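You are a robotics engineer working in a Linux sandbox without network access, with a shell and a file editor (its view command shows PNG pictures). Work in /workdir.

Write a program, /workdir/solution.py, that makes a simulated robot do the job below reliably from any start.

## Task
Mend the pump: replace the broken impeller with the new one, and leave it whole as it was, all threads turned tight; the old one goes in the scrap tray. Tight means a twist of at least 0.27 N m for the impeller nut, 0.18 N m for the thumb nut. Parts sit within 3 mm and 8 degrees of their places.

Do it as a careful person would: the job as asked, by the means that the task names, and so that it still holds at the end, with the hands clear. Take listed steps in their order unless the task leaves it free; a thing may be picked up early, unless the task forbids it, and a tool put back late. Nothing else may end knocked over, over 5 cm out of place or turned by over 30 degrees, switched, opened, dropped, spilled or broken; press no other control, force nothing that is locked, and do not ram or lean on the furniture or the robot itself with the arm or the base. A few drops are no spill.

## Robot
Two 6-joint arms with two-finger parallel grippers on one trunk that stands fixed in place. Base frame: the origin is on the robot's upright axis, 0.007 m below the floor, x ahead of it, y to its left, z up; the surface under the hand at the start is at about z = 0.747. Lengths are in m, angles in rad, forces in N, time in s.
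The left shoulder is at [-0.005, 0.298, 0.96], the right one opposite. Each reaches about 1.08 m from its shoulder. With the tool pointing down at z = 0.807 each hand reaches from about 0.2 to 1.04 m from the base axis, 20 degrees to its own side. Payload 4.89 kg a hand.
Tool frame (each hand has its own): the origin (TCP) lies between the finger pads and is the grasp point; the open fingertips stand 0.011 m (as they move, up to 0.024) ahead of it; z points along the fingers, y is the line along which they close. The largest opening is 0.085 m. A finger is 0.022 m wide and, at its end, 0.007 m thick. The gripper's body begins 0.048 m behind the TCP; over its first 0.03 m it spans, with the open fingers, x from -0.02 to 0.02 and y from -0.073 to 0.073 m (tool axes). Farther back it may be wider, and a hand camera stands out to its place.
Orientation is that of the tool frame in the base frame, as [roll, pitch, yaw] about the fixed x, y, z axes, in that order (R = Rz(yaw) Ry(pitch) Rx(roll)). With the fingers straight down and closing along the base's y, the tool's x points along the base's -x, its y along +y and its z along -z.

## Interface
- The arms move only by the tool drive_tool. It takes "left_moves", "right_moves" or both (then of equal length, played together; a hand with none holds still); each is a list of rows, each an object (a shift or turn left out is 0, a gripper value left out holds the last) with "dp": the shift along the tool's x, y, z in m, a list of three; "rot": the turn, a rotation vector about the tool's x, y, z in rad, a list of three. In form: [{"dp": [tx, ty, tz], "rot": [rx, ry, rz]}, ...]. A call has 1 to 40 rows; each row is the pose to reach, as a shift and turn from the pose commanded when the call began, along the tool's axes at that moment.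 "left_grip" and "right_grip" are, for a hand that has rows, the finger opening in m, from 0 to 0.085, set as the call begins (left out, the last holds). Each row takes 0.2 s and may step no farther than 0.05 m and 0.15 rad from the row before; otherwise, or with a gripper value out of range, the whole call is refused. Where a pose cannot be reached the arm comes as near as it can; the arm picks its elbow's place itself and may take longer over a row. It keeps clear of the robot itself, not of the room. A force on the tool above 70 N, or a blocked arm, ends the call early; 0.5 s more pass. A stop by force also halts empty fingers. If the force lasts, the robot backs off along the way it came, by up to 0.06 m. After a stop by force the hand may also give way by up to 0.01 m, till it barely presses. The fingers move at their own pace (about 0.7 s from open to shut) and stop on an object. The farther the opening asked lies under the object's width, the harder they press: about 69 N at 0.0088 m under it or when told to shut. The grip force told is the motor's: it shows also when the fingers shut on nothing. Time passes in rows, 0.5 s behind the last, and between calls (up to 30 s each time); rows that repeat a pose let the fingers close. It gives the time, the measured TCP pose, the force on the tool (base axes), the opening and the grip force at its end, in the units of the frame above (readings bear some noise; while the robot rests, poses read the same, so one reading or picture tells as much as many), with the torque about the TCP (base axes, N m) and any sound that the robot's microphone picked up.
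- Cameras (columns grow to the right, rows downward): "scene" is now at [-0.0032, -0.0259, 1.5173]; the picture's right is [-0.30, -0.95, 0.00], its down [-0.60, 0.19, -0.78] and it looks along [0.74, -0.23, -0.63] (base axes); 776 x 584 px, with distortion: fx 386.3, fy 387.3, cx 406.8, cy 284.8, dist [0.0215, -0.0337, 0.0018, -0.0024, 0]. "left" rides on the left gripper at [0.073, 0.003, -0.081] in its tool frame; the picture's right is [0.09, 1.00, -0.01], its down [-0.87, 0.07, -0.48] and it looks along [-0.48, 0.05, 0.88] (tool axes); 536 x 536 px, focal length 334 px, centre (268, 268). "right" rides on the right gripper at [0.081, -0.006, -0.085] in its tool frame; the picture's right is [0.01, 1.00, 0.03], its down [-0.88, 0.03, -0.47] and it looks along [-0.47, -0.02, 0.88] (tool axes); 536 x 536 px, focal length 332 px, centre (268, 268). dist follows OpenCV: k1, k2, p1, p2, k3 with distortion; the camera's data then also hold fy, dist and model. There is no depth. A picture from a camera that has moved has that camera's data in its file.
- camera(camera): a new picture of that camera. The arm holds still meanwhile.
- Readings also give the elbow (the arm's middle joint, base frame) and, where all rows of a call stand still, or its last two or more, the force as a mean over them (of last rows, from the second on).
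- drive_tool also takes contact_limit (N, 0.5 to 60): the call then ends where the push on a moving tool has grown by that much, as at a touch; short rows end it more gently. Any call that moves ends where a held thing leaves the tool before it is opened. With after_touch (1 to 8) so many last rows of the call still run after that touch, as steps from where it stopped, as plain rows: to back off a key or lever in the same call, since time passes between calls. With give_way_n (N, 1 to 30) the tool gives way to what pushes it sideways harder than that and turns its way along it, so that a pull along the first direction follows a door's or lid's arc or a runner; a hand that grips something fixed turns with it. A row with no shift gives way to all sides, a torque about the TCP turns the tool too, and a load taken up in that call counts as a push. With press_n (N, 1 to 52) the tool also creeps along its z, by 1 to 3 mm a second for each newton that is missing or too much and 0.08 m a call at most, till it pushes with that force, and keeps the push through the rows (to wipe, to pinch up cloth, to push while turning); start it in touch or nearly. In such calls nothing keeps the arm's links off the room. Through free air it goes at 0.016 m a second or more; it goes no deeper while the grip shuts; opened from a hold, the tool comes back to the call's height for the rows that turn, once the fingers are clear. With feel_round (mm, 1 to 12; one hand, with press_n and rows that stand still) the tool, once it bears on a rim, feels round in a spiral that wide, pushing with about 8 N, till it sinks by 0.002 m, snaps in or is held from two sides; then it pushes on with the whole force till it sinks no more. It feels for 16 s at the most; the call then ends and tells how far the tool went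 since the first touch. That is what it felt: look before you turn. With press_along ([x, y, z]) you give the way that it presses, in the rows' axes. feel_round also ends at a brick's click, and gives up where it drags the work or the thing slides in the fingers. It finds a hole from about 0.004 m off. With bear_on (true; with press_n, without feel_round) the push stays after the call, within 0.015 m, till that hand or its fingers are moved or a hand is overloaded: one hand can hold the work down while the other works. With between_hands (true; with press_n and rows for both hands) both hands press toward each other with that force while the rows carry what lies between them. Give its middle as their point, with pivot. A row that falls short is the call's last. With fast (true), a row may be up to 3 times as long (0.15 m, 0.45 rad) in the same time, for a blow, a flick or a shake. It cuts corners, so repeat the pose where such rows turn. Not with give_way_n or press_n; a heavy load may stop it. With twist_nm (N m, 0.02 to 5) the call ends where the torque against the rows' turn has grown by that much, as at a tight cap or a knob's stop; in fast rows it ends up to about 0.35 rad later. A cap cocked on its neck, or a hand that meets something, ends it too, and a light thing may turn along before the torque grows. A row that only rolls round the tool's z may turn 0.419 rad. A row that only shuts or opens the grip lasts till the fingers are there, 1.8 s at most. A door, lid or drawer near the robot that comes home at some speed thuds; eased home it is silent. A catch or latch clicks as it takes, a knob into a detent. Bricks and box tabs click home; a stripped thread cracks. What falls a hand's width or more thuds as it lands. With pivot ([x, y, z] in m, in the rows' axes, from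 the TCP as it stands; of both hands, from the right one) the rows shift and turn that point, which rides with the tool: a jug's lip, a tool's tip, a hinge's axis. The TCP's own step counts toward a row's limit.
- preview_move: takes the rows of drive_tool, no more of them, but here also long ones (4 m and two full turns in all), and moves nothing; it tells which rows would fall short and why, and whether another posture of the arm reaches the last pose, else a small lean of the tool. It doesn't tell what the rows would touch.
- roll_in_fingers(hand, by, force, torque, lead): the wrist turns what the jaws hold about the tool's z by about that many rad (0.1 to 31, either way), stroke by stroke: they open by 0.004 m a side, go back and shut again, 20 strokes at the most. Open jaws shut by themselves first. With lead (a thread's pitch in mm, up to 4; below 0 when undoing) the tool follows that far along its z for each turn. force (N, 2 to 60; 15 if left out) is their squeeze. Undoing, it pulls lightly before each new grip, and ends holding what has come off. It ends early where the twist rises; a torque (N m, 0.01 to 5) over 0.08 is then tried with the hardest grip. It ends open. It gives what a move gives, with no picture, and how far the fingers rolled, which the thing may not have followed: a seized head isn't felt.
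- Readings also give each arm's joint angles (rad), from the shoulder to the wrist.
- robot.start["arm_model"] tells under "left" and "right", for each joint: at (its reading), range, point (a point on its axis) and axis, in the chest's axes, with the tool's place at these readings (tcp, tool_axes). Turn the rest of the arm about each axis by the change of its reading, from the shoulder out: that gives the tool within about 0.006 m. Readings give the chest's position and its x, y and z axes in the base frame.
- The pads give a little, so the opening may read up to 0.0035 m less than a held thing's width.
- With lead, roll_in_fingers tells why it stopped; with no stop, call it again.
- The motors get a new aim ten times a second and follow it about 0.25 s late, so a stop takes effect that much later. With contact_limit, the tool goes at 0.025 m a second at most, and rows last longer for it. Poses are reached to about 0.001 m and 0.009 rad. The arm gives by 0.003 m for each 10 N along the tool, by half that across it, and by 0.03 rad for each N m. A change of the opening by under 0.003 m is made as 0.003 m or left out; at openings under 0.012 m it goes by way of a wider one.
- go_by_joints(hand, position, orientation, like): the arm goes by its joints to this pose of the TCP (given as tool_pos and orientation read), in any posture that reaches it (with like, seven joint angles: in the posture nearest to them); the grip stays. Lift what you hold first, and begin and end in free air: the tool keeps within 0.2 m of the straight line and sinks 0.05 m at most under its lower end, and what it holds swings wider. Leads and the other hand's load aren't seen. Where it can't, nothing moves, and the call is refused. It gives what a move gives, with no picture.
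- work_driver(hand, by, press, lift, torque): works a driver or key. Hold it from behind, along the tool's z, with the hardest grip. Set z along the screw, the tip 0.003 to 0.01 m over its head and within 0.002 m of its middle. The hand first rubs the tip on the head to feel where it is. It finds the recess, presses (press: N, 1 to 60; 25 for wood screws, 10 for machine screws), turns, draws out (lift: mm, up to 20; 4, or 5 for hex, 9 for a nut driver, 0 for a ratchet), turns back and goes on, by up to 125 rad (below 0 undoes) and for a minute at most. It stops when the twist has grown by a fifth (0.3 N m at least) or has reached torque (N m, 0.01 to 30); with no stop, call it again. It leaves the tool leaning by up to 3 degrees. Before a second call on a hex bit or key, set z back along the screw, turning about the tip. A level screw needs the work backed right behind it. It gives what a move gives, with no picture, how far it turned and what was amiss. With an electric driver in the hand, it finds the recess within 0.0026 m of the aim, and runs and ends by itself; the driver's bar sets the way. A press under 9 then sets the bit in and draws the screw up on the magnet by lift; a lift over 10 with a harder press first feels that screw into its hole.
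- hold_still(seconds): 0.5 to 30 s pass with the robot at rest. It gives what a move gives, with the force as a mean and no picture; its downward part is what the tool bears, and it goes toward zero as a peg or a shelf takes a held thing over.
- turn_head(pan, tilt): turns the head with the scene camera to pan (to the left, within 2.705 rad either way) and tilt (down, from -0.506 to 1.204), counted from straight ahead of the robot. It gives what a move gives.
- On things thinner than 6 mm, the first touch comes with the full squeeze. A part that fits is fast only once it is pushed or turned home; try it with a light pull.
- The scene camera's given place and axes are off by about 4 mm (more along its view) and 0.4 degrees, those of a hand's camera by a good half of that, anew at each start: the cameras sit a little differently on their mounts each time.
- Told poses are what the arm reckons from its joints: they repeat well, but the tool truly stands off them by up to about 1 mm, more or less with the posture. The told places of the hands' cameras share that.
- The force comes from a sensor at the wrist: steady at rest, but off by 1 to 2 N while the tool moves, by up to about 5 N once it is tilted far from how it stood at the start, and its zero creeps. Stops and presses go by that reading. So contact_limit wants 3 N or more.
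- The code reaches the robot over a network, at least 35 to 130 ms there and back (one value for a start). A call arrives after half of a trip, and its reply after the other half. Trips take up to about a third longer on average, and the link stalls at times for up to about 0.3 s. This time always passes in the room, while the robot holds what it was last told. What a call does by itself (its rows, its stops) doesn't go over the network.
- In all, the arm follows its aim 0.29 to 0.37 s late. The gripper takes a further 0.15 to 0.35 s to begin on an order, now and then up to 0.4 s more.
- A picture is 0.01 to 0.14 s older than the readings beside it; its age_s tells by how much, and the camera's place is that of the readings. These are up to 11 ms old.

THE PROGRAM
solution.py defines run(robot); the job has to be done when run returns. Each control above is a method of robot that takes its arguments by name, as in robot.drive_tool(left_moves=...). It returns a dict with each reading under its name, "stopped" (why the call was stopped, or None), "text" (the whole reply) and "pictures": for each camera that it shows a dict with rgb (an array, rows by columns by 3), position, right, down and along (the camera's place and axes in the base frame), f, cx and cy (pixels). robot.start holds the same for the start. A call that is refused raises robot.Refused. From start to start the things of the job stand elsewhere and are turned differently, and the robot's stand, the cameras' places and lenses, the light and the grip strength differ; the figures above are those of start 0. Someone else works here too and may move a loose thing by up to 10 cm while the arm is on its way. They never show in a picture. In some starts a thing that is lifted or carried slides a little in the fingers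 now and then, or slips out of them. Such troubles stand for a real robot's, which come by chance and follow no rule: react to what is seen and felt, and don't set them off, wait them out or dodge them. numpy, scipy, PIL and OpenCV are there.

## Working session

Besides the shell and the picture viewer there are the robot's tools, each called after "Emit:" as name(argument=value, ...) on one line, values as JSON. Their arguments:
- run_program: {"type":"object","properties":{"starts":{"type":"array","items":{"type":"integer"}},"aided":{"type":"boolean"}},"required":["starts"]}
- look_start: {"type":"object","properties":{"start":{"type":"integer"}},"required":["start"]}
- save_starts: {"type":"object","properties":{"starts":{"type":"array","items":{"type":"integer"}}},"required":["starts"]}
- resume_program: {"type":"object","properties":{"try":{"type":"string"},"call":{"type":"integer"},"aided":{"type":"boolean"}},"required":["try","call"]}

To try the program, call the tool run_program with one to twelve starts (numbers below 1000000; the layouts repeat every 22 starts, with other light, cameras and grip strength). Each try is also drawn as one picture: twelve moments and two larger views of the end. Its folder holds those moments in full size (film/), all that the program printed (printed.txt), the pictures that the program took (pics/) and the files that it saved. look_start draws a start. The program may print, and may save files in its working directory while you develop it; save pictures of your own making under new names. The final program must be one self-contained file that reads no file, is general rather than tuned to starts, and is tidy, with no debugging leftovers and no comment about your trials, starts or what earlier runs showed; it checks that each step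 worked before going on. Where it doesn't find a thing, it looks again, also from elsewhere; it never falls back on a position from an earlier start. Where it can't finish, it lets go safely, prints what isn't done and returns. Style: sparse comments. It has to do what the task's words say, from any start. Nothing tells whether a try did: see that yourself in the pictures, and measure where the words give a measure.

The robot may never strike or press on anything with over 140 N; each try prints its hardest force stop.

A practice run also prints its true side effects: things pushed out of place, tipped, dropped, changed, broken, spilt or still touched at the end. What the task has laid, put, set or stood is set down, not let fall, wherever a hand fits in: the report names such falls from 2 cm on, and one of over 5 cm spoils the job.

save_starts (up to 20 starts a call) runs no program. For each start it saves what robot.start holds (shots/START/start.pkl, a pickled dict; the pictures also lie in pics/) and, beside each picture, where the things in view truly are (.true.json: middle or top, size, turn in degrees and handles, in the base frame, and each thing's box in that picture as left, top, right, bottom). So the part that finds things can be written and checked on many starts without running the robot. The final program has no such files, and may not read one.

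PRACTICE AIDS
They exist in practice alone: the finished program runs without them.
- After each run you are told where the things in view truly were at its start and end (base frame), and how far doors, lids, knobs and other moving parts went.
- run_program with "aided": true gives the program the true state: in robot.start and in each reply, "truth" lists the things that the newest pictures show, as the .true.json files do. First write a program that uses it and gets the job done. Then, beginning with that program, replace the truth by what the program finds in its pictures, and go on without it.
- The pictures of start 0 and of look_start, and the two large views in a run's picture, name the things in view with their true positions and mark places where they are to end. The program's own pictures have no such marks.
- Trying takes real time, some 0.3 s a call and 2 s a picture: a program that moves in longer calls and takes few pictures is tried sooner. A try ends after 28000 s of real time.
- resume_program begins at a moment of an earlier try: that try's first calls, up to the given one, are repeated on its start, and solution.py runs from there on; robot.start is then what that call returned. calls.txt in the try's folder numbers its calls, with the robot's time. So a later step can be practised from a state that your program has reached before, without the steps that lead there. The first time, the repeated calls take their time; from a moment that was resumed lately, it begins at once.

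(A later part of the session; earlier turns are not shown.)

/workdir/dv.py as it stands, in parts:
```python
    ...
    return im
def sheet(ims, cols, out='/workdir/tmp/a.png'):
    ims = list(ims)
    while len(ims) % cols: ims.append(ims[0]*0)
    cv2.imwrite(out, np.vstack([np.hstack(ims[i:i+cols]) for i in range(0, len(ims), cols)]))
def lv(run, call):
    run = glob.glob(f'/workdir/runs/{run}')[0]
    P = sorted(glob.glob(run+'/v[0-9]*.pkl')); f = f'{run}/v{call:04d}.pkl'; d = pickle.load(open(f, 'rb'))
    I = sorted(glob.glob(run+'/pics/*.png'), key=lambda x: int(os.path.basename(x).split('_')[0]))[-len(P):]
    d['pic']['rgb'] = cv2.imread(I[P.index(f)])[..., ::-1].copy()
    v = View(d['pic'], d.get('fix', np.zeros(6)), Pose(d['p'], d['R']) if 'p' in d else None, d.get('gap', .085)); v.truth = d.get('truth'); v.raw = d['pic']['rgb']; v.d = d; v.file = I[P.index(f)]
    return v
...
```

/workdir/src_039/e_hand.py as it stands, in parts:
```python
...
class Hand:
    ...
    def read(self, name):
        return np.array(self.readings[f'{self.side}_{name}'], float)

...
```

Emit:
run_program(starts=[1000,1001,1002,1003,1004,1005,1006,1007,1008,1009,1010,1011])

```text
start 1000: the program ran to its end; ended at 1364 s after 694 calls; force stops 0; side effects: none; picture: runs/039_start1000/film.png
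truly, at the start (base frame, m): spare sump pump middle [0.845, 0.003, 0.822], turned -100.0 degrees; new impeller middle [0.823, -0.315, 0.754], turned 0.0 degrees; intake cover middle [0.835, 0.005, 0.882], turned -100.0 degrees; thumb nut middle [0.846, 0.066, 0.891], turned -100.0 degrees; thumb nut middle [0.824, -0.057, 0.892], turned -75.0 degrees; scrap top [0.805, 0.2, 0.747], turned -81.0 degrees; scrap tray middle [0.805, 0.2, 0.755], turned -81.0 degrees
truly, at the end (base frame, m): spare sump pump middle [0.844, 0.002, 0.822], turned -100.0 degrees; intake cover middle [0.834, 0.004, 0.882], turned -100.0 degrees; impeller nut middle [0.834, 0.004, 0.896], turned -91.0 degrees; thumb nut middle [0.845, 0.066, 0.891], turned -156.0 degrees; thumb nut middle [0.823, -0.057, 0.891], turned -88.0 degrees; broken impeller middle [0.806, 0.199, 0.758], turned -22.0 degrees; scrap top [0.805, 0.2, 0.747], turned -81.0 degrees
The impeller nut is tight at 0.44 N m.
The thumb nut is tight at 0.32 N m.
The thumb nut is tight at 0.31 N m.
The pump is mended.

start 1001: the program ran to its end; ended at 1328 s after 728 calls; force stops 0; side effects: none; picture: runs/039_start1001/film.png
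truly, at the start (base frame, m): spare sump pump middle [0.658, -0.206, 0.818], turned -102.0 degrees; new impeller middle [0.615, -0.441, 0.75], turned -18.0 degrees; intake cover middle [0.649, -0.204, 0.877], turned -102.0 degrees; impeller nut middle [0.649, -0.204, 0.893], turned 135.0 degrees; thumb nut middle [0.661, -0.143, 0.885], turned -102.0 degrees; thumb nut middle [0.636, -0.265, 0.886], turned 8.0 degrees; scrap top [0.765, 0.02, 0.742], turned -72.0 degrees; scrap tray middle [0.765, 0.02, 0.751], turned -72.0 degrees
truly, at the end (base frame, m): spare sump pump middle [0.661, -0.208, 0.818], turned -102.0 degrees; intake cover middle [0.651, -0.205, 0.877], turned -102.0 degrees; impeller nut middle [0.651, -0.206, 0.891], turned -57.0 degrees; thumb nut middle [0.663, -0.145, 0.885], turned 72.0 degrees; thumb nut middle [0.638, -0.266, 0.885], turned -173.0 degrees; broken impeller middle [0.765, 0.021, 0.753], turned -154.0 degrees; scrap top [0.765, 0.02, 0.742], turned -72.0 degrees
Hitch: the impeller nut slipped out of the fingers.
Hitch: the washer slipped out of the fingers.
The impeller nut is tight at 0.44 N m.
The thumb nut is tight at 0.29 N m.
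The thumb nut is tight at 0.37 N m.
The pump is mended.

start 1002: the program ran to its end; ended at 1219 s after 666 calls; force stops 0; side effects: none; picture: runs/039_start1002/film.png
truly, at the start (base frame, m): spare sump pump middle [0.721, 0.025, 0.814], turned -91.0 degrees; new impeller middle [0.716, -0.205, 0.747], turned 3.0 degrees; intake cover middle [0.711, 0.025, 0.873], turned -91.0 degrees; impeller nut middle [0.711, 0.025, 0.888], turned -27.0 degrees; thumb nut middle [0.712, 0.086, 0.881], turned -10.0 degrees; thumb nut middle [0.71, -0.037, 0.881], turned -91.0 degrees; scrap top [0.766, 0.324, 0.74], turned -108.0 degrees; sump pump leaflet middle [0.873, -0.313, 0.86], turned -90.0 degrees
truly, at the end (base frame, m): spare sump pump middle [0.723, 0.023, 0.814], turned -94.0 degrees; intake cover middle [0.713, 0.025, 0.873], turned -94.0 degrees; impeller nut middle [0.713, 0.024, 0.887], turned 88.0 degrees; thumb nut middle [0.717, 0.085, 0.881], turned -60.0 degrees; thumb nut middle [0.709, -0.037, 0.881], turned -106.0 degrees; broken impeller middle [0.768, 0.323, 0.751], turned -13.0 degrees; scrap top [0.766, 0.324, 0.74], turned -108.0 degrees
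Hitch: the cover slipped out of the fingers.
The impeller nut is tight at 0.48 N m.
The thumb nut is tight at 0.29 N m.
The thumb nut is tight at 0.38 N m.
The pump is mended.

start 1003: the program ran to its end; ended at 1445 s after 764 calls; force stops 0; side effects: none; picture: runs/039_start1003/film.png
truly, at the start (base frame, m): spare sump pump middle [0.868, -0.057, 0.826], turned -91.0 degrees; new impeller middle [0.907, -0.295, 0.758], turned -84.0 degrees; intake cover middle [0.858, -0.057, 0.886], turned -91.0 degrees; thumb nut middle [0.859, 0.005, 0.895], turned 50.0 degrees; thumb nut middle [0.856, -0.119, 0.894], turned -91.0 degrees; scrap top [0.911, 0.256, 0.75], turned -96.0 degrees
truly, at the end (base frame, m): spare sump pump middle [0.869, -0.056, 0.826], turned -92.0 degrees; intake cover middle [0.858, -0.056, 0.886], turned -92.0 degrees; thumb nut middle [0.86, 0.007, 0.894], turned -123.0 degrees; thumb nut middle [0.857, -0.118, 0.894], turned 69.0 degrees; broken impeller middle [0.912, 0.256, 0.762], turned -49.0 degrees; scrap top [0.911, 0.256, 0.75], turned -96.0 degrees
Hitch: the washer has slid in the fingers.
The impeller nut is tight at 0.44 N m.
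Hitch: the fingers missed the thumb nut.
The thumb nut is tight at 0.29 N m.
The thumb nut is tight at 0.35 N m.
The pump is mended.

start 1004: the program ran to its end; ended at 1215 s after 660 calls; force stops 0; side effects: none; picture: runs/039_start1004/film.png
truly, at the start (base frame, m): spare sump pump middle [0.704, -0.061, 0.813], turned -88.0 degrees; new impeller middle [0.74, -0.252, 0.747], turned -82.0 degrees; intake cover middle [0.694, -0.062, 0.87], turned -88.0 degrees; impeller nut middle [0.694, -0.062, 0.884], turned -88.0 degrees; thumb nut middle [0.692, -0.001, 0.879], turned -4.0 degrees; thumb nut middle [0.696, -0.122, 0.88], turned -132.0 degrees; scrap top [0.759, 0.218, 0.74], turned -118.0 degrees; scrap tray middle [0.759, 0.218, 0.749], turned -118.0 degrees
truly, at the end (base frame, m): spare sump pump middle [0.7, -0.063, 0.813], turned -88.0 degrees; intake cover middle [0.69, -0.064, 0.87], turned -88.0 degrees; thumb nut middle [0.688, -0.004, 0.879], turned 106.0 degrees; thumb nut middle [0.692, -0.124, 0.879], turned 1.0 degrees; broken impeller middle [0.761, 0.22, 0.751], turned -48.0 degrees; scrap top [0.759, 0.218, 0.74], turned -118.0 degrees
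Hitch: the washer has slid in the fingers.
The impeller nut is tight at 0.51 N m.
The thumb nut is tight at 0.37 N m.
The thumb nut is tight at 0.33 N m.
The pump is mended.

start 1005: the program ran to its end; ended at 1263 s after 649 calls; force stops 0; side effects: none; picture: runs/039_start1005/film.png
truly, at the start (base frame, m): spare sump pump middle [0.742, 0.161, 0.809], turned -81.0 degrees; new impeller middle [0.783, -0.073, 0.746], turned 12.0 degrees; intake cover middle [0.733, 0.159, 0.864], turned -81.0 degrees; impeller nut middle [0.733, 0.159, 0.879], turned 64.0 degrees; thumb nut middle [0.724, 0.216, 0.872], turned -81.0 degrees; thumb nut middle [0.742, 0.103, 0.872], turned -81.0 degrees; scrap top [0.761, 0.44, 0.74], turned -74.0 degrees; scrap tray middle [0.761, 0.44, 0.749], turned -74.0 degrees
truly, at the end (base frame, m): spare sump pump middle [0.744, 0.16, 0.809], turned -82.0 degrees; intake cover middle [0.735, 0.159, 0.864], turned -82.0 degrees; impeller nut middle [0.735, 0.159, 0.877], turned 15.0 degrees; thumb nut middle [0.727, 0.216, 0.872], turned 38.0 degrees; thumb nut middle [0.742, 0.102, 0.872], turned 66.0 degrees; broken impeller middle [0.762, 0.442, 0.75], turned -18.0 degrees; scrap top [0.761, 0.44, 0.74], turned -74.0 degrees
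Hitch: the impeller nut slipped out of the fingers.
The impeller nut is tight at 0.46 N m.
The thumb nut is tight at 0.32 N m.
The thumb nut is tight at 0.44 N m.
The pump is mended.

start 1006: the program ran to its end; ended at 1236 s after 673 calls; force stops 0; side effects: none; picture: runs/039_start1006/film.png
truly, at the start (base frame, m): spare sump pump middle [0.717, 0.077, 0.82], turned -81.0 degrees; new impeller middle [0.754, -0.149, 0.754], turned 10.0 degrees; intake cover middle [0.707, 0.076, 0.877], turned -81.0 degrees; impeller nut middle [0.707, 0.076, 0.891], turned -81.0 degrees; thumb nut middle [0.698, 0.135, 0.887], turned -130.0 degrees; thumb nut middle [0.716, 0.016, 0.887], turned -12.0 degrees; scrap top [0.707, 0.304, 0.747], turned -87.0 degrees; scrap tray middle [0.707, 0.304, 0.756], turned -87.0 degrees
truly, at the end (base frame, m): spare sump pump middle [0.717, 0.077, 0.82], turned -82.0 degrees; intake cover middle [0.708, 0.076, 0.877], turned -82.0 degrees; impeller nut middle [0.707, 0.076, 0.891], turned 71.0 degrees; thumb nut middle [0.699, 0.136, 0.886], turned -3.0 degrees; thumb nut middle [0.715, 0.017, 0.886], turned 134.0 degrees; broken impeller middle [0.709, 0.303, 0.758], turned -7.0 degrees; scrap top [0.708, 0.304, 0.747], turned -87.0 degrees
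Hitch: the fingers missed the impeller nut.
The impeller nut is tight at 0.47 N m.
The thumb nut is tight at 0.31 N m.
The thumb nut is tight at 0.32 N m.
The pump is mended.

start 1007: the program ran to its end; ended at 1219 s after 641 calls; force stops 0; side effects: none; picture: runs/039_start1007/film.png
truly, at the start (base frame, m): spare sump pump middle [0.739, -0.17, 0.824], turned -100.0 degrees; new impeller middle [0.733, -0.346, 0.759], turned -11.0 degrees; intake cover middle [0.73, -0.169, 0.881], turned -100.0 degrees; impeller nut middle [0.73, -0.169, 0.895], turned -100.0 degrees; thumb nut middle [0.741, -0.11, 0.889], turned -100.0 degrees; thumb nut middle [0.719, -0.227, 0.89], turned 39.0 degrees; scrap top [0.804, 0.147, 0.752], turned -100.0 degrees; scrap tray middle [0.804, 0.147, 0.761], turned -100.0 degrees
truly, at the end (base frame, m): spare sump pump middle [0.74, -0.172, 0.824], turned -104.0 degrees; intake cover middle [0.731, -0.169, 0.881], turned -104.0 degrees; thumb nut middle [0.745, -0.112, 0.889], turned 174.0 degrees; thumb nut middle [0.717, -0.227, 0.889], turned -31.0 degrees; broken impeller middle [0.805, 0.149, 0.763], turned -55.0 degrees; scrap top [0.804, 0.147, 0.752], turned -100.0 degrees
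The impeller nut is tight at 0.47 N m.
The thumb nut is tight at 0.33 N m.
The thumb nut is tight at 0.36 N m.
The pump is mended.

start 1008: the program ran to its end; ended at 1587 s after 812 calls; force stops 0; side effects: none; picture: runs/039_start1008/film.png
truly, at the start (base frame, m): spare sump pump middle [0.715, -0.058, 0.814], turned -85.0 degrees; new impeller middle [0.753, -0.286, 0.749], turned 4.0 degrees; intake cover middle [0.706, -0.059, 0.871], turned -85.0 degrees; impeller nut middle [0.706, -0.059, 0.885], turned 44.0 degrees; thumb nut middle [0.701, 0.0, 0.88], turned -133.0 degrees; thumb nut middle [0.711, -0.118, 0.88], turned 180.0 degrees; scrap top [0.735, 0.186, 0.743], turned -69.0 degrees; scrap tray middle [0.735, 0.186, 0.752], turned -69.0 degrees
truly, at the end (base frame, m): spare sump pump middle [0.713, -0.062, 0.814], turned -89.0 degrees; intake cover middle [0.704, -0.062, 0.871], turned -89.0 degrees; thumb nut middle [0.702, -0.003, 0.879], turned -136.0 degrees; thumb nut middle [0.704, -0.121, 0.879], turned -1.0 degrees; broken impeller middle [0.737, 0.186, 0.753], turned -43.0 degrees; scrap top [0.735, 0.186, 0.743], turned -69.0 degrees
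Hitch: the washer slipped out of the fingers.
Hitch: the impeller nut slipped out of the fingers.
The impeller nut is tight at 0.45 N m.
The thumb nut is tight at 0.34 N m.
Hitch: the thumb nut has slid in the fingers.
The thumb nut is tight at 0.36 N m.
The pump is mended.

start 1009: the program ran to its end; ended at 1472 s after 630 calls; force stops 0; side effects: sp impeller on the floor; picture: runs/039_start1009/film.png
truly, at the start (base frame, m): spare sump pump middle [0.788, 0.045, 0.825], turned -76.0 degrees; new impeller middle [0.849, -0.192, 0.76], turned 24.0 degrees; intake cover middle [0.779, 0.043, 0.883], turned -76.0 degrees; impeller nut middle [0.779, 0.043, 0.897], turned -170.0 degrees; thumb nut middle [0.765, 0.101, 0.891], turned -76.0 degrees; thumb nut middle [0.793, -0.015, 0.892], turned 91.0 degrees; scrap top [0.771, 0.337, 0.754], turned -100.0 degrees; scrap tray middle [0.771, 0.337, 0.763], turned -100.0 degrees
truly, at the end (base frame, m): spare sump pump middle [0.788, 0.045, 0.825], turned -77.0 degrees; shaft seal middle [0.778, 0.043, 0.864], turned -77.0 degrees; impeller washer middle [0.619, 0.169, 0.751], turned -1.0 degrees; intake cover middle [0.511, 0.169, 0.775], turned -75.0 degrees; impeller nut middle [0.492, 0.043, 0.755], turned -123.0 degrees; thumb nut middle [0.568, 0.043, 0.758], turned -99.0 degrees; thumb nut middle [0.622, 0.094, 0.758], turned 138.0 degrees; broken impeller middle [0.772, 0.336, 0.764], turned -7.0 degrees; scrap top [0.771, 0.337, 0.754], turned -100.0 degrees
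Hitch: the new impeller slipped out of the fingers.
Hitch: the new impeller slipped out of the fingers.
Hitch: the fingers did not get down to the new impeller.
Hitch: the fingers did not get down to the new impeller.
Hitch: the fingers did not get down to the new impeller.
Hitch: the fingers did not get down to the new impeller.
Hitch: the fingers did not get down to the new impeller.
Not done: fit the new impeller; fit the washer; fit the impeller nut; fit the cover; fit the thumb nut; fit the thumb nut; leave the pump where it stood.

start 1010: the program ran to its end; ended at 1499 s after 746 calls; force stops 0; side effects: none; picture: runs/039_start1010/film.png
truly, at the start (base frame, m): spare sump pump middle [0.909, -0.239, 0.821], turned -114.0 degrees; new impeller middle [0.848, -0.507, 0.753], turned -179.0 degrees; intake cover middle [0.9, -0.235, 0.88], turned -114.0 degrees; thumb nut middle [0.925, -0.179, 0.888], turned 51.0 degrees; thumb nut middle [0.875, -0.291, 0.888], turned -114.0 degrees; scrap top [0.89, -0.007, 0.746], turned -102.0 degrees
truly, at the end (base frame, m): spare sump pump middle [0.911, -0.242, 0.821], turned -114.0 degrees; intake cover middle [0.901, -0.238, 0.879], turned -113.0 degrees; thumb nut middle [0.926, -0.182, 0.888], turned 41.0 degrees; thumb nut middle [0.877, -0.294, 0.888], turned -103.0 degrees; broken impeller middle [0.892, -0.005, 0.757], turned -31.0 degrees; scrap top [0.89, -0.007, 0.746], turned -102.0 degrees
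The impeller nut is tight at 0.65 N m.
The thumb nut is tight at 0.34 N m.
The thumb nut is tight at 0.32 N m.
The pump is mended.

start 1011: the program ran to its end; ended at 1336 s after 670 calls; force stops 0; side effects: none; picture: runs/039_start1011/film.png
truly, at the start (base frame, m): spare sump pump middle [0.858, 0.022, 0.809], turned -88.0 degrees; new impeller middle [0.891, -0.199, 0.741], turned -117.0 degrees; intake cover middle [0.848, 0.022, 0.868], turned -88.0 degrees; thumb nut middle [0.846, 0.084, 0.877], turned 96.0 degrees; thumb nut middle [0.851, -0.04, 0.877], turned 160.0 degrees; scrap top [0.883, 0.32, 0.734], turned -84.0 degrees; scrap tray middle [0.883, 0.32, 0.743], turned -84.0 degrees
truly, at the end (base frame, m): spare sump pump middle [0.859, 0.023, 0.809], turned -89.0 degrees; intake cover middle [0.849, 0.022, 0.868], turned -89.0 degrees; impeller nut middle [0.849, 0.022, 0.883], turned -73.0 degrees; thumb nut middle [0.848, 0.084, 0.877], turned -74.0 degrees; thumb nut middle [0.849, -0.039, 0.877], turned 6.0 degrees; broken impeller middle [0.885, 0.319, 0.745], turned -13.0 degrees; scrap top [0.883, 0.32, 0.734], turned -84.0 degrees
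The impeller nut is tight at 0.48 N m.
The thumb nut is tight at 0.31 N m.
The thumb nut is tight at 0.31 N m.
The pump is mended.
```

```bash
cd /workdir; d=runs/039_start1009; ls $d; head -c 600 $d/calls.txt; echo; grep -n -i "thud\|left the tool" $d/calls.txt | cut -c1-250; ls $d/pics | grep png | tr '\n' ' ' | sed 's/.png//g' | tail -c 1800
```

```text
calls.txt
film
film.png
pics
printed.txt
solution.py
1 2.8 s drive_tool
2 6.0 s drive_tool
3 6.0 s camera
4 6.4 s camera
5 6.8 s camera
6 11.4 s drive_tool
7 12.6 s drive_tool
8 13.5 s drive_tool
9 17.6 s drive_tool
10 18.6 s drive_tool
11 20.2 s drive_tool
12 22.2 s drive_tool
13 22.3 s camera
14 22.6 s camera
15 23.9 s drive_tool
16 24.9 s drive_tool
17 28.5 s drive_tool
18 29.5 s drive_tool
19 31.2 s drive_tool
20 33.3 s drive_tool
21 33.4 s camera
22 35.1 s drive_tool
23 35.2 s camera
24 36.9 s drive_tool
25 37.0 s camera
26 38.6 s drive_tool
27 38.7 s camera
28 55.4 s drive_tool
29 55.5 s camera
30 57.9 s drive_tool
31 58.0 s camera
32 61.6
000_left 000_right 000_scene 004_scene 005_scene 006_scene 016_left 017_left 026_left 029_left 031_left 033_left 036_left 038_left 112_scene 127_left 129_left 181_scene 195_left 197_left 206_scene 217_left 220_left 270_scene 283_left 286_left 295_scene 306_left 308_left 318_left 326_left 330_scene 332_right 334_right 337_right 339_right 347_scene 355_left 357_left 359_left 361_left 365_left 367_left 375_scene 379_scene 389_left 391_left 395_left 397_left 405_scene 409_scene 419_left 421_left 423_left 426_left 430_right 432_right 437_scene 439_left 441_left 444_left 446_left 450_left 452_left 461_scene 467_left 469_left 472_left 474_left 476_left 478_left 482_right 484_right 488_scene 491_right 493_right 496_scene 499_right 501_right 504_right 506_right 509_left 511_left 515_scene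 518_right 520_right 523_left 525_left 527_left 529_left 532_left 534_left 538_right 540_right 544_left 546_left 550_left 552_left 554_left 556_left 559_left 561_left 566_right 568_right 571_right 573_right 587_left 589_left 594_right 596_right 599_right 601_right 612_left 614_left 618_right 621_right 624_right 626_right 638_left 640_left 644_right 646_right 650_right 652_right 666_right 668_right 671_right 673_right 
```

View /workdir/runs/039_start1009/film.png

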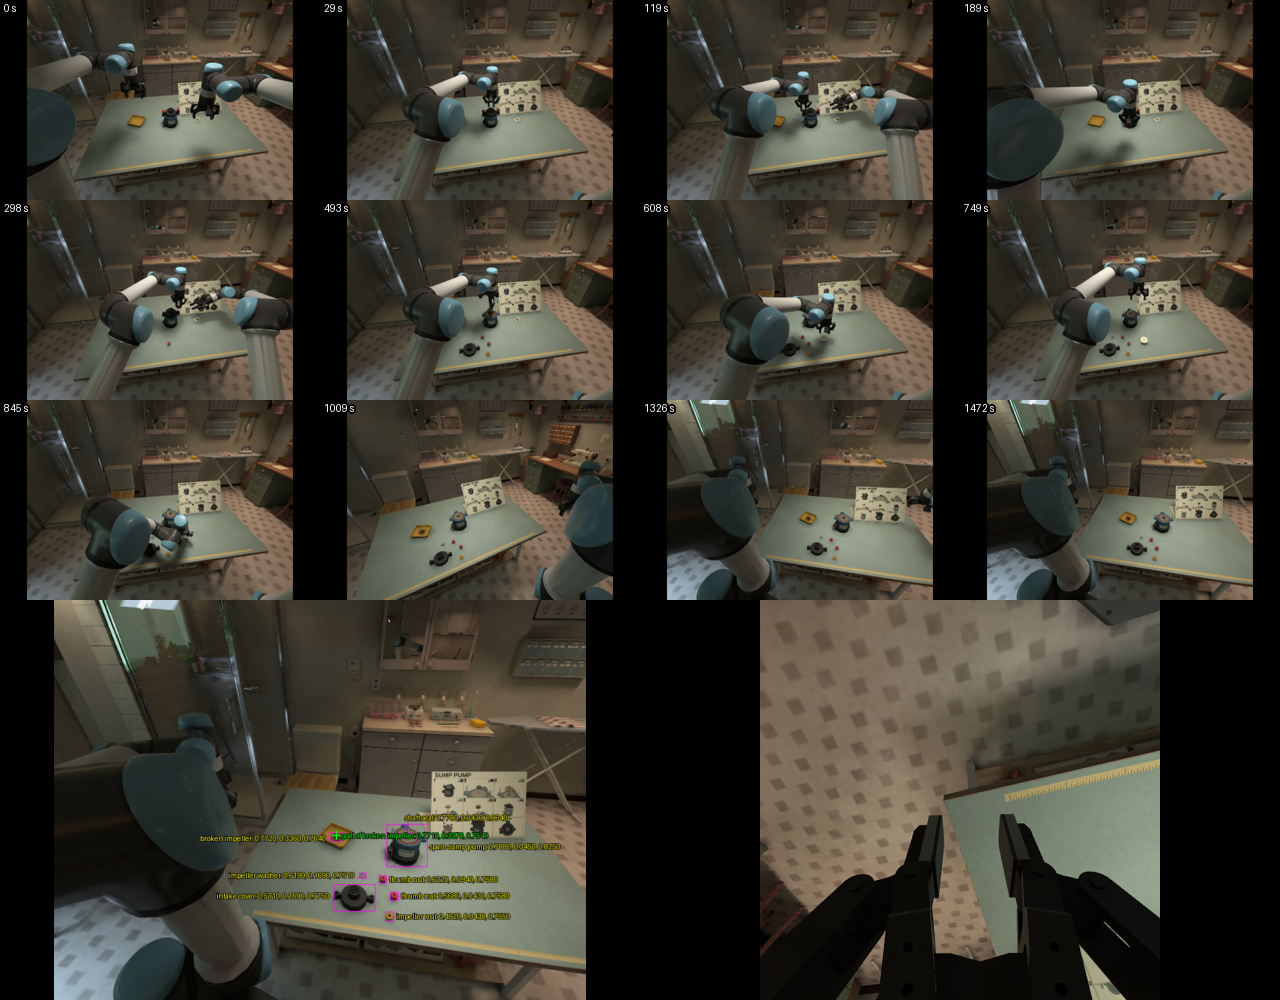

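```bash
cd /workdir && d=runs/039_start1009; ls -la --time-style=full-iso runs/039_*/film.png | awk '{print $7,$9}'; python3 - <<'E'
import cv2,numpy as np,json
d='/workdir/runs/039_start1009/pics/'
ims=[]
for n in '355_left 359_left 365_left 367_left 389_left 391_left 395_left 397_left 405_scene 419_left 423_left 430_right'.split():
    im=cv2.imread(d+n+'.png'); h,w=im.shape[:2]; im=im[:536,(w-536)//2:(w-536)//2+536]
    im=np.clip(im*1.5,0,255).astype(np.uint8); im=cv2.resize(im,(400,400),interpolation=cv2.INTER_AREA)
    cv2.putText(im,n,(4,16),0,0.55,(0,255,255),1); ims.append(im)
cv2.imwrite('/workdir/tmp/a.png',np.vstack([np.hstack(ims[i:i+4]) for i in range(0,12,4)]))
print(open(d+'365_left.json').read()[:500])
E
awk '$1>=300 && $1<=400{printf "%s:%s%s ", $1,$2,substr($4,1,1)}' $d/calls.txt
```

```text
00:00:00.000000000 runs/039_start1000/film.png
00:00:00.000000000 runs/039_start1001/film.png
00:00:00.000000000 runs/039_start1002/film.png
00:00:00.000000000 runs/039_start1003/film.png
00:00:00.000000000 runs/039_start1004/film.png
00:00:00.000000000 runs/039_start1005/film.png
00:00:00.000000000 runs/039_start1006/film.png
00:00:00.000000000 runs/039_start1007/film.png
00:00:00.000000000 runs/039_start1008/film.png
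00:00:00.000000000 runs/039_start1009/film.png
00:00:00.000000000 runs/039_start1010/film.png
00:00:00.000000000 runs/039_start1011/film.png
{"position": [0.5448, -0.0686, 0.917], "right": [0.025, 0.9985, -0.0492], "down": [0.863, 0.0033, 0.5053], "along": [0.5046, -0.0551, -0.8616], "f": 313.0, "cx": 268.0, "cy": 268.0, "age_s": 0.015}
300:559.0d 301:560.6d 302:561.6d 303:563.4d 304:564.7d 305:566.3d 306:566.4c 307:568.3d 308:570.6d 309:571.7h 310:572.7d 311:576.5d 312:581.6d 313:583.2d 314:583.2c 315:585.7d 316:585.7c 317:590.5d 318:590.6c 319:591.8d 320:591.9c 321:607.9d 322:608.8d 323:608.9c 324:610.1d 325:610.2c 326:621.6d 327:624.0d 328:625.6d 329:627.1d 330:628.9d 331:630.3d 332:632.3d 333:632.3c 334:634.4d 335:638.5d 336:639.6t 337:639.7c 338:644.2d 339:646.0d 340:647.2d 341:649.8d 342:651.1d 343:652.5d 344:654.1d 345:658.1d 346:659.1d 347:659.2c 348:660.5d 349:660.5c 350:677.7d 351:678.7d 352:678.8c 353:680.0d 354:680.1c 355:692.0d 356:694.4d 357:695.9d 358:697.5d 359:699.3d 360:700.7d 361:702.6d 362:702.7c 363:704.8d 364:708.9d 365:710.0t 366:710.1c 367:714.5d 368:716.2d 369:717.4d 370:719.7d 371:721.1d 372:722.5d 373:724.1d 374:728.1d 375:729.1d 376:729.1c 377:730.4d 378:730.5c 379:747.2d 380:747.3c 381:748.5d 382:748.6c 383:768.0d 384:773.1d 385:775.0d 386:775.1c 387:776.3d 388:776.4c 389:787.6d 390:791.6d 391:792.6t 392:792.7c 393:797.5d 394:797.5c 395:798.8d 396:798.8c 397:807.9d 398:808.9d 399:809.0c 400:810.2d 
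```

View /workdir/tmp/a.png

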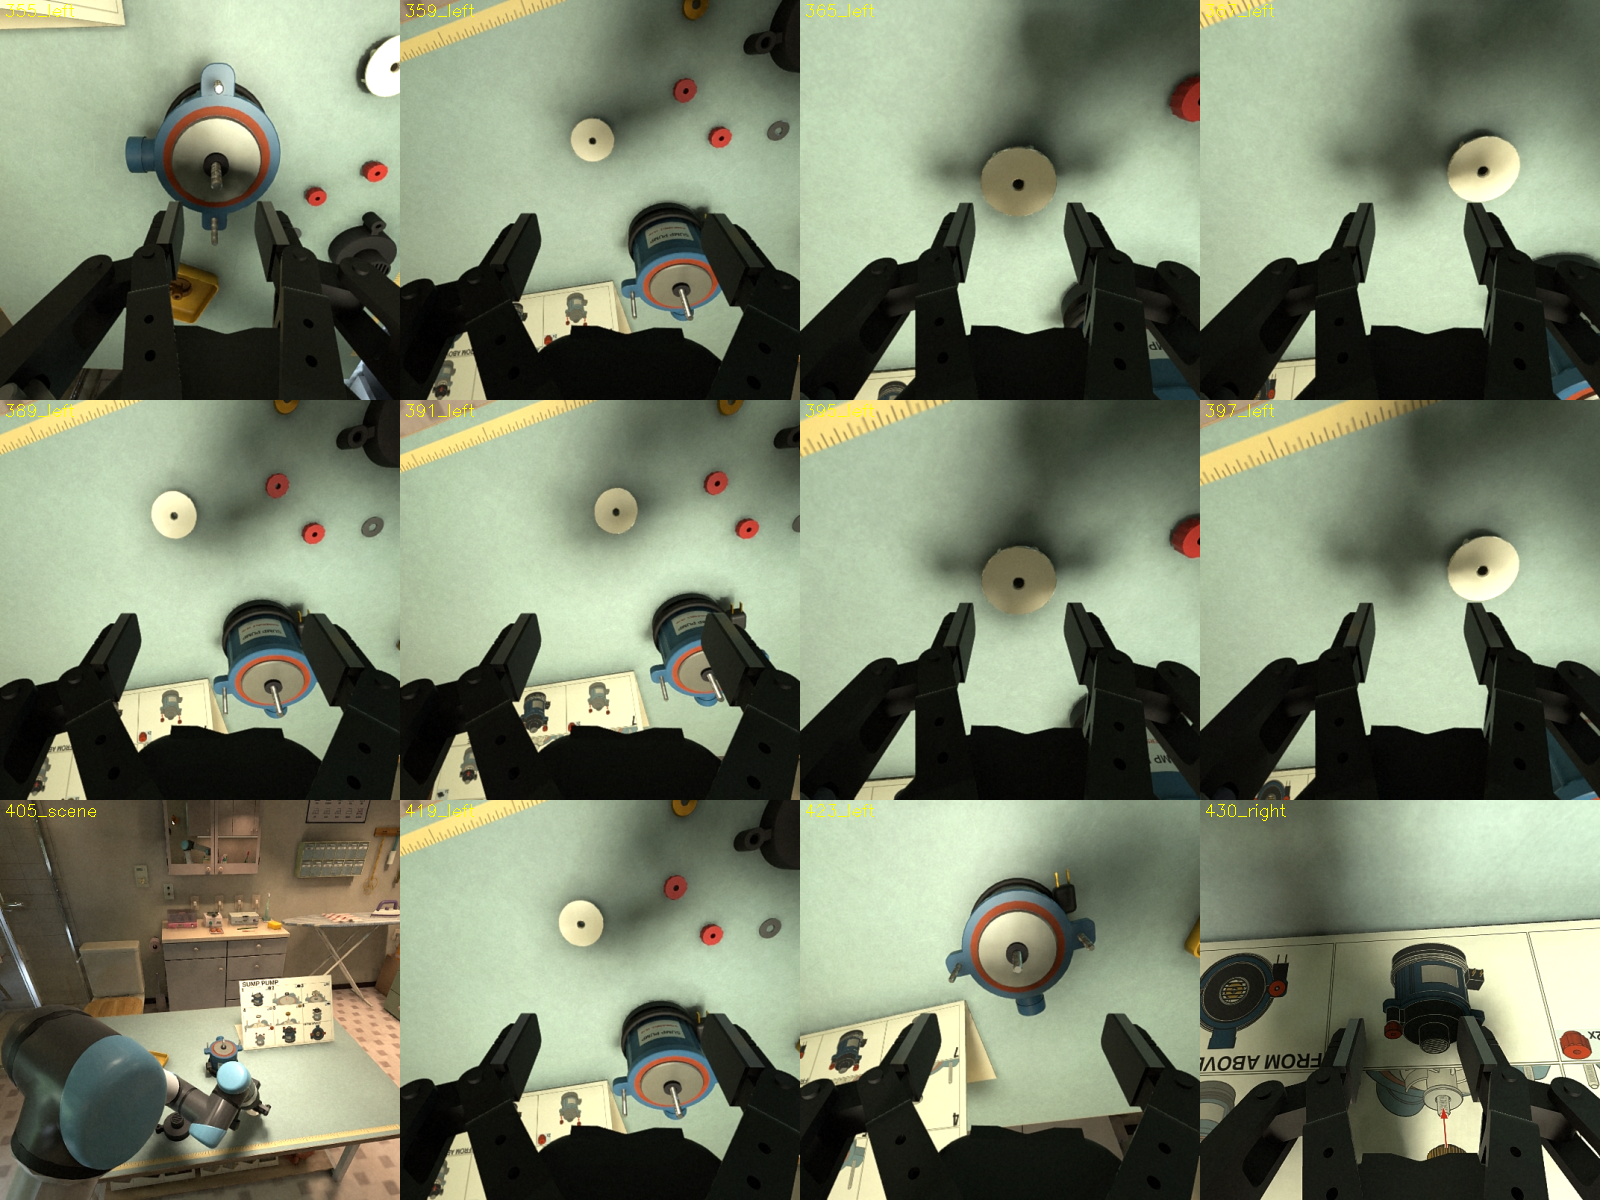

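```bash
cd /workdir && python3 - <<'E'
import cv2,numpy as np,json,glob,os
d='/workdir/runs/039_start1009/'
names=[os.path.basename(p)[:-4] for p in sorted(glob.glob(d+'pics/*.png'))][3:]
calls=[l.split() for l in open(d+'calls.txt') if 'camera' in l]
print(len(names),len(calls)); print(' '.join(f'{n}={c[0]}' for n,c in zip(names,calls) if 315<int(n[:3])<480))
ims=[]
for n in '421_left 439_left 444_left 450_left 461_scene 467_left 472_left 476_left 566_right 571_right 599_right 671_right'.split():
    im=cv2.imread(d+'pics/'+n+'.png'); h,w=im.shape[:2]; im=im[:536,(w-536)//2:(w-536)//2+536]
    im=np.clip(im*1.3,0,255).astype(np.uint8); im=cv2.resize(im,(330,330),interpolation=cv2.INTER_AREA)
    cv2.putText(im,n,(4,16),0,0.55,(0,0,255),2); ims.append(im)
cv2.imwrite('/workdir/tmp/a.png',np.vstack([np.hstack(ims[i:i+4]) for i in range(0,12,4)]))
E
cat dv.py
```

```text
125 125
318_left=277 326_left=285 330_scene=289 332_right=291 334_right=293 337_right=296 339_right=298 347_scene=306 355_left=314 357_left=316 359_left=318 361_left=320 365_left=323 367_left=325 375_scene=333 379_scene=337 389_left=347 391_left=349 395_left=352 397_left=354 405_scene=362 409_scene=366 419_left=376 421_left=378 423_left=380 426_left=382 430_right=386 432_right=388 437_scene=392 439_left=394 441_left=396 444_left=399 446_left=401 450_left=405 452_left=407 461_scene=415 467_left=421 469_left=423 472_left=426 474_left=428 476_left=430 478_left=432
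import pickle, glob, json, os, sys
for f in sorted(glob.glob('/workdir/src/[a-d]*.py')): exec(compile(open(f).read(), f, 'exec'))
def load(path, gap=0.085, fix=np.zeros(6)):
    d = pickle.load(open(path, 'rb'))
    v = View(d['pic'], fix, Pose(d['p'], d['R']) if 'p' in d else None, d.get('gap', gap)); v.truth = d.get('truth'); v.raw = d['pic']['rgb']
    return v
def loadpng(path, gap=0.085, fix=np.zeros(6), start=1):
    pic = json.load(open(path[:-4]+'.json')); pic['rgb'] = cv2.imread(path)[..., ::-1].copy()
    side = path[:-4].split('_')[-1]
    S = pickle.load(open(f'/workdir/shots/{start}/start.pkl', 'rb'))
    c0 = camera_pose(S['pictures'][side]); R0 = Rotation.from_euler('xyz', S[side+'_orientation']).as_matrix()
    c = camera_pose(pic)
    v = View(pic, fix, Pose(c.world(c0.local(np.array(S[side+'_tool_pos']))), c.rot @ c0.rot.T @ R0), gap); v.raw = pic['rgb']
    return v
def draw(v, items, sc=2, half=None, gain=1.5, text=''):
    im = np.clip(255*(v.raw[..., ::-1]/255.)**(1/gain), 0, 255).astype(np.uint8)
    im = cv2.resize(im, None, fx=sc, fy=sc, interpolation=cv2.INTER_CUBIC)
    allp = []
    for shape, pose in items:
        p, n = v.edges(shape, pose)
        px = (v.project(pose.world(p))+0.5)*sc-0.5; allp.append(px)
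        for u in px: cv2.circle(im, tuple(np.round(u*16).astype(int)), 12, (0,255,0), -1, cv2.LINE_AA, 4)
    if half:
        a = np.vstack(allp); c = ((a.min(0)+a.max(0))/2).astype(int) if len(a) else np.array(im.shape[1::-1])//2
        im = cv2.copyMakeBorder(im, half, half, half, half, 0)[c[1]:c[1]+2*half, c[0]:c[0]+2*half].copy()
    cv2.putText(im, text, (3, 14), 0, 0.45, (0,255,255), 1)
    return im
def sheet(ims, cols, out='/workdir/tmp/a.png'):
    ims = list(ims)
    while len(ims) % cols: ims.append(ims[0]*0)
    cv2.imwrite(out, np.vstack([np.hstack(ims[i:i+cols]) for i in range(0, len(ims), cols)]))
def lv(run, call):
    run = glob.glob(f'/workdir/runs/{run}')[0]
    P = sorted(glob.glob(run+'/v[0-9]*.pkl')); f = f'{run}/v{call:04d}.pkl'; d = pickle.load(open(f, 'rb'))
    I = sorted(glob.glob(run+'/pics/*.png'), key=lambda x: int(os.path.basename(x).split('_')[0]))[-len(P):]
    d['pic']['rgb'] = cv2.imread(I[P.index(f)])[..., ::-1].copy()
    v = View(d['pic'], d.get('fix', np.zeros(6)), Pose(d['p'], d['R']) if 'p' in d else None, d.get('gap', .085)); v.truth = d.get('truth'); v.raw = d['pic']['rgb']; v.d = d; v.file = I[P.index(f)]
    return v
def calls(run): return [int(f[-8:-4]) for f in sorted(glob.glob(f'/workdir/runs/{run}/v[0-9]*.pkl'))]
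```

View /workdir/tmp/a.png

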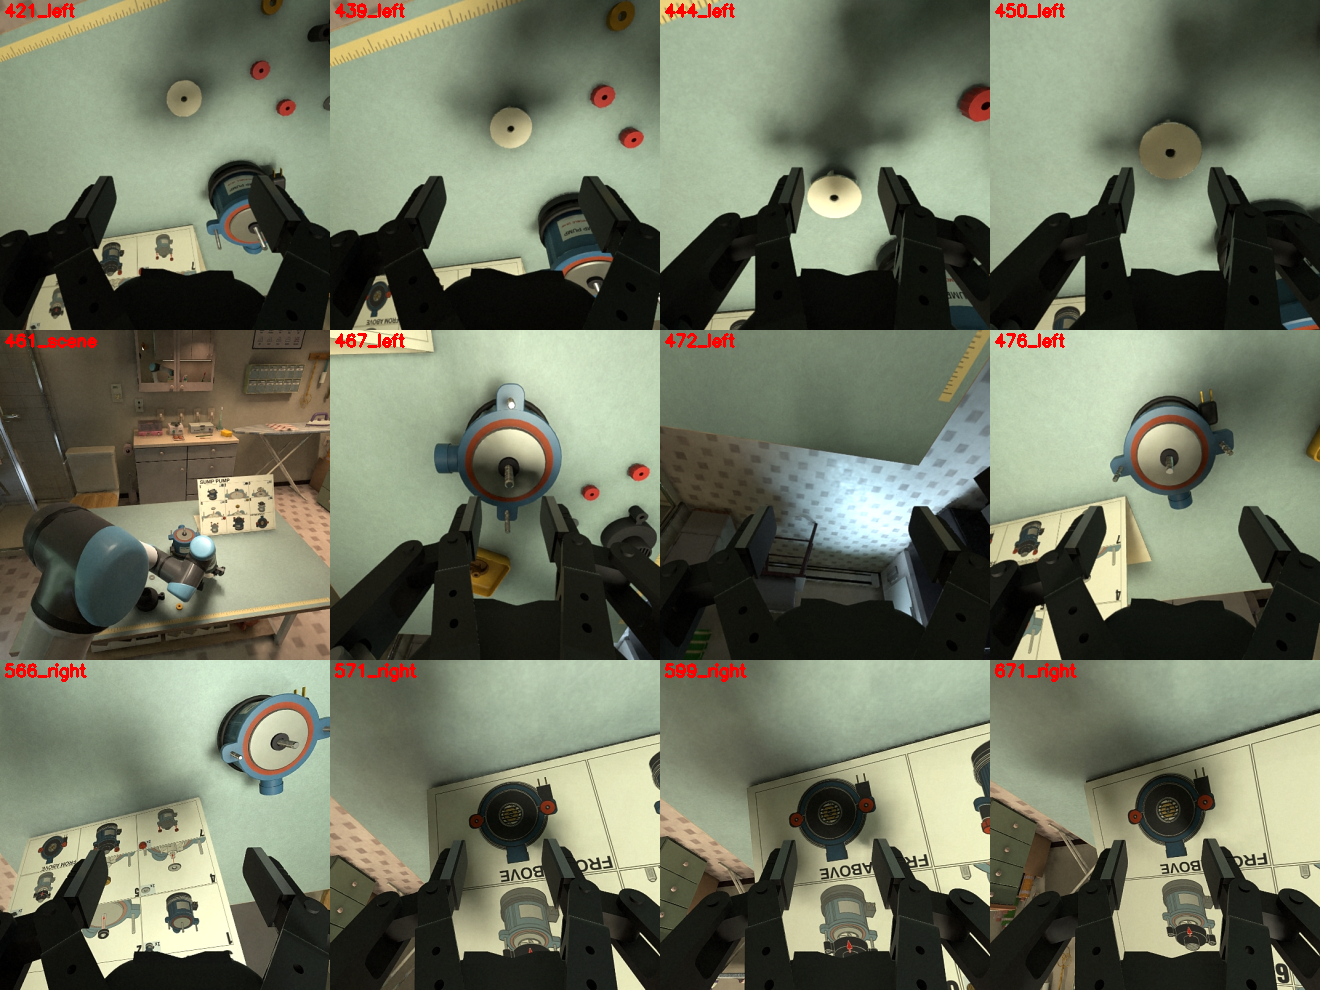

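```bash
cd /workdir && cmp solution.py final_039.py && echo same && python3 chk.py solution.py; wc -l solution.py; ls -d *039* ; ls | head -80
```

```text
same
unused local light __init__
unused local shape fit_jointly
unused local pose residuals
unused local turn outlet
unused local pose fit_pump
unused local turn fit_pump
unused local without loose
unused local part taken
unused globals {'side', 'run'}
unused methods/attrs set()
unknown self attrs {'_replace', 'scale', 'depth', 'blob', 'shape', 'pitch', 'colour', 'name'}
1576 solution.py
final_039.py
src_039
G.json
base.py
build.py
chk.py
dr.py
dv.py
e1.py
e2.py
e3.py
e4.py
e5.py
e6.py
e7.py
e8.py
e9.py
ed.py
final_039.py
geo.pkl
geo.py
lc.sh
lg.sh
mont.py
pics
runs
shots
sm.py
solution.py
src
src_022
src_024
src_027
src_028
src_037
src_038
src_039
start0
sv.py
t1.py
t10.py
t11.py
t12.py
t13.py
t14.py
t15.py
t16.py
t17.py
t18.py
t19.py
t2.py
t20.py
t21.py
t22.py
t23.py
t3.py
t4.py
t5.py
t6.py
t7.py
t8.py
t9.py
tmp
tr.py
x1.py
x2.py
x3.py
x4.py
x5.py
x6.py
x7.py
x8.py
```

```bash
cd /workdir && grep -nE "open\(|pickle|imwrite|truth|DBG|np\.load|import " solution.py; echo ---; grep -nE "#" solution.py; echo ---; grep -nE "print\(" solution.py; echo ---; grep -niE "trial|start [0-9]|earlier|run [0-9]" solution.py; ls runs | tail -15
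```

```text
2:from collections import namedtuple
3:from contextlib import contextmanager
4:from itertools import combinations, product
6:import cv2
7:import numpy as np
8:from scipy.optimize import least_squares
9:from scipy.spatial.transform import Rotation
1264:    def move_into_open(self, hand, part, taker):
1313:            self.move_into_open(hand, part, taker)
---
737:# Upright cylinders (x, y, radius, height in the pump's frame) round its body, ears, outlet, cord and plug.
763:        self.table = 0.745  # roughly, until the fingertips have felt it
---
1517:                    print(f'The {part.kind.name} is tight at {twist:.2f} N m.')
1556:                print(f'While letting go: {trouble}.')
1564:                print(f'Hitch: {trouble}.')
1576:    print('Not done: ' + '; '.join(step[0] for step in steps) + '.' if steps else 'The pump is mended.')
---
038_start321
038_start322
038_start323
039_start1000
039_start1001
039_start1002
039_start1003
039_start1004
039_start1005
039_start1006
039_start1007
039_start1008
039_start1009
039_start1010
039_start1011
```

```bash
cd /workdir && for d in runs/039_start10*; do [ -d $d ] && { echo "== $d"; cat $d/printed.txt | tail -25; }; done
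```

```text
== runs/039_start1000
The impeller nut is tight at 0.44 N m.
The thumb nut is tight at 0.32 N m.
The thumb nut is tight at 0.31 N m.
The pump is mended.
== runs/039_start1001
Hitch: the impeller nut slipped out of the fingers.
Hitch: the washer slipped out of the fingers.
The impeller nut is tight at 0.44 N m.
The thumb nut is tight at 0.29 N m.
The thumb nut is tight at 0.37 N m.
The pump is mended.
== runs/039_start1002
Hitch: the cover slipped out of the fingers.
The impeller nut is tight at 0.48 N m.
The thumb nut is tight at 0.29 N m.
The thumb nut is tight at 0.38 N m.
The pump is mended.
== runs/039_start1003
Hitch: the washer has slid in the fingers.
The impeller nut is tight at 0.44 N m.
Hitch: the fingers missed the thumb nut.
The thumb nut is tight at 0.29 N m.
The thumb nut is tight at 0.35 N m.
The pump is mended.
== runs/039_start1004
Hitch: the washer has slid in the fingers.
The impeller nut is tight at 0.51 N m.
The thumb nut is tight at 0.37 N m.
The thumb nut is tight at 0.33 N m.
The pump is mended.
== runs/039_start1005
Hitch: the impeller nut slipped out of the fingers.
The impeller nut is tight at 0.46 N m.
The thumb nut is tight at 0.32 N m.
The thumb nut is tight at 0.44 N m.
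The pump is mended.
== runs/039_start1006
Hitch: the fingers missed the impeller nut.
The impeller nut is tight at 0.47 N m.
The thumb nut is tight at 0.31 N m.
The thumb nut is tight at 0.32 N m.
The pump is mended.
== runs/039_start1007
The impeller nut is tight at 0.47 N m.
The thumb nut is tight at 0.33 N m.
The thumb nut is tight at 0.36 N m.
The pump is mended.
== runs/039_start1008
Hitch: the washer slipped out of the fingers.
Hitch: the impeller nut slipped out of the fingers.
The impeller nut is tight at 0.45 N m.
The thumb nut is tight at 0.34 N m.
Hitch: the thumb nut has slid in the fingers.
The thumb nut is tight at 0.36 N m.
The pump is mended.
== runs/039_start1009
Hitch: the new impeller slipped out of the fingers.
Hitch: the new impeller slipped out of the fingers.
Hitch: the fingers did not get down to the new impeller.
Hitch: the fingers did not get down to the new impeller.
Hitch: the fingers did not get down to the new impeller.
Hitch: the fingers did not get down to the new impeller.
Hitch: the fingers did not get down to the new impeller.
Not done: fit the new impeller; fit the washer; fit the impeller nut; fit the cover; fit the thumb nut; fit the thumb nut; leave the pump where it stood.
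== runs/039_start1010
The impeller nut is tight at 0.65 N m.
The thumb nut is tight at 0.34 N m.
The thumb nut is tight at 0.32 N m.
The pump is mended.
== runs/039_start1011
The impeller nut is tight at 0.48 N m.
The thumb nut is tight at 0.31 N m.
The thumb nut is tight at 0.31 N m.
The pump is mended.
```

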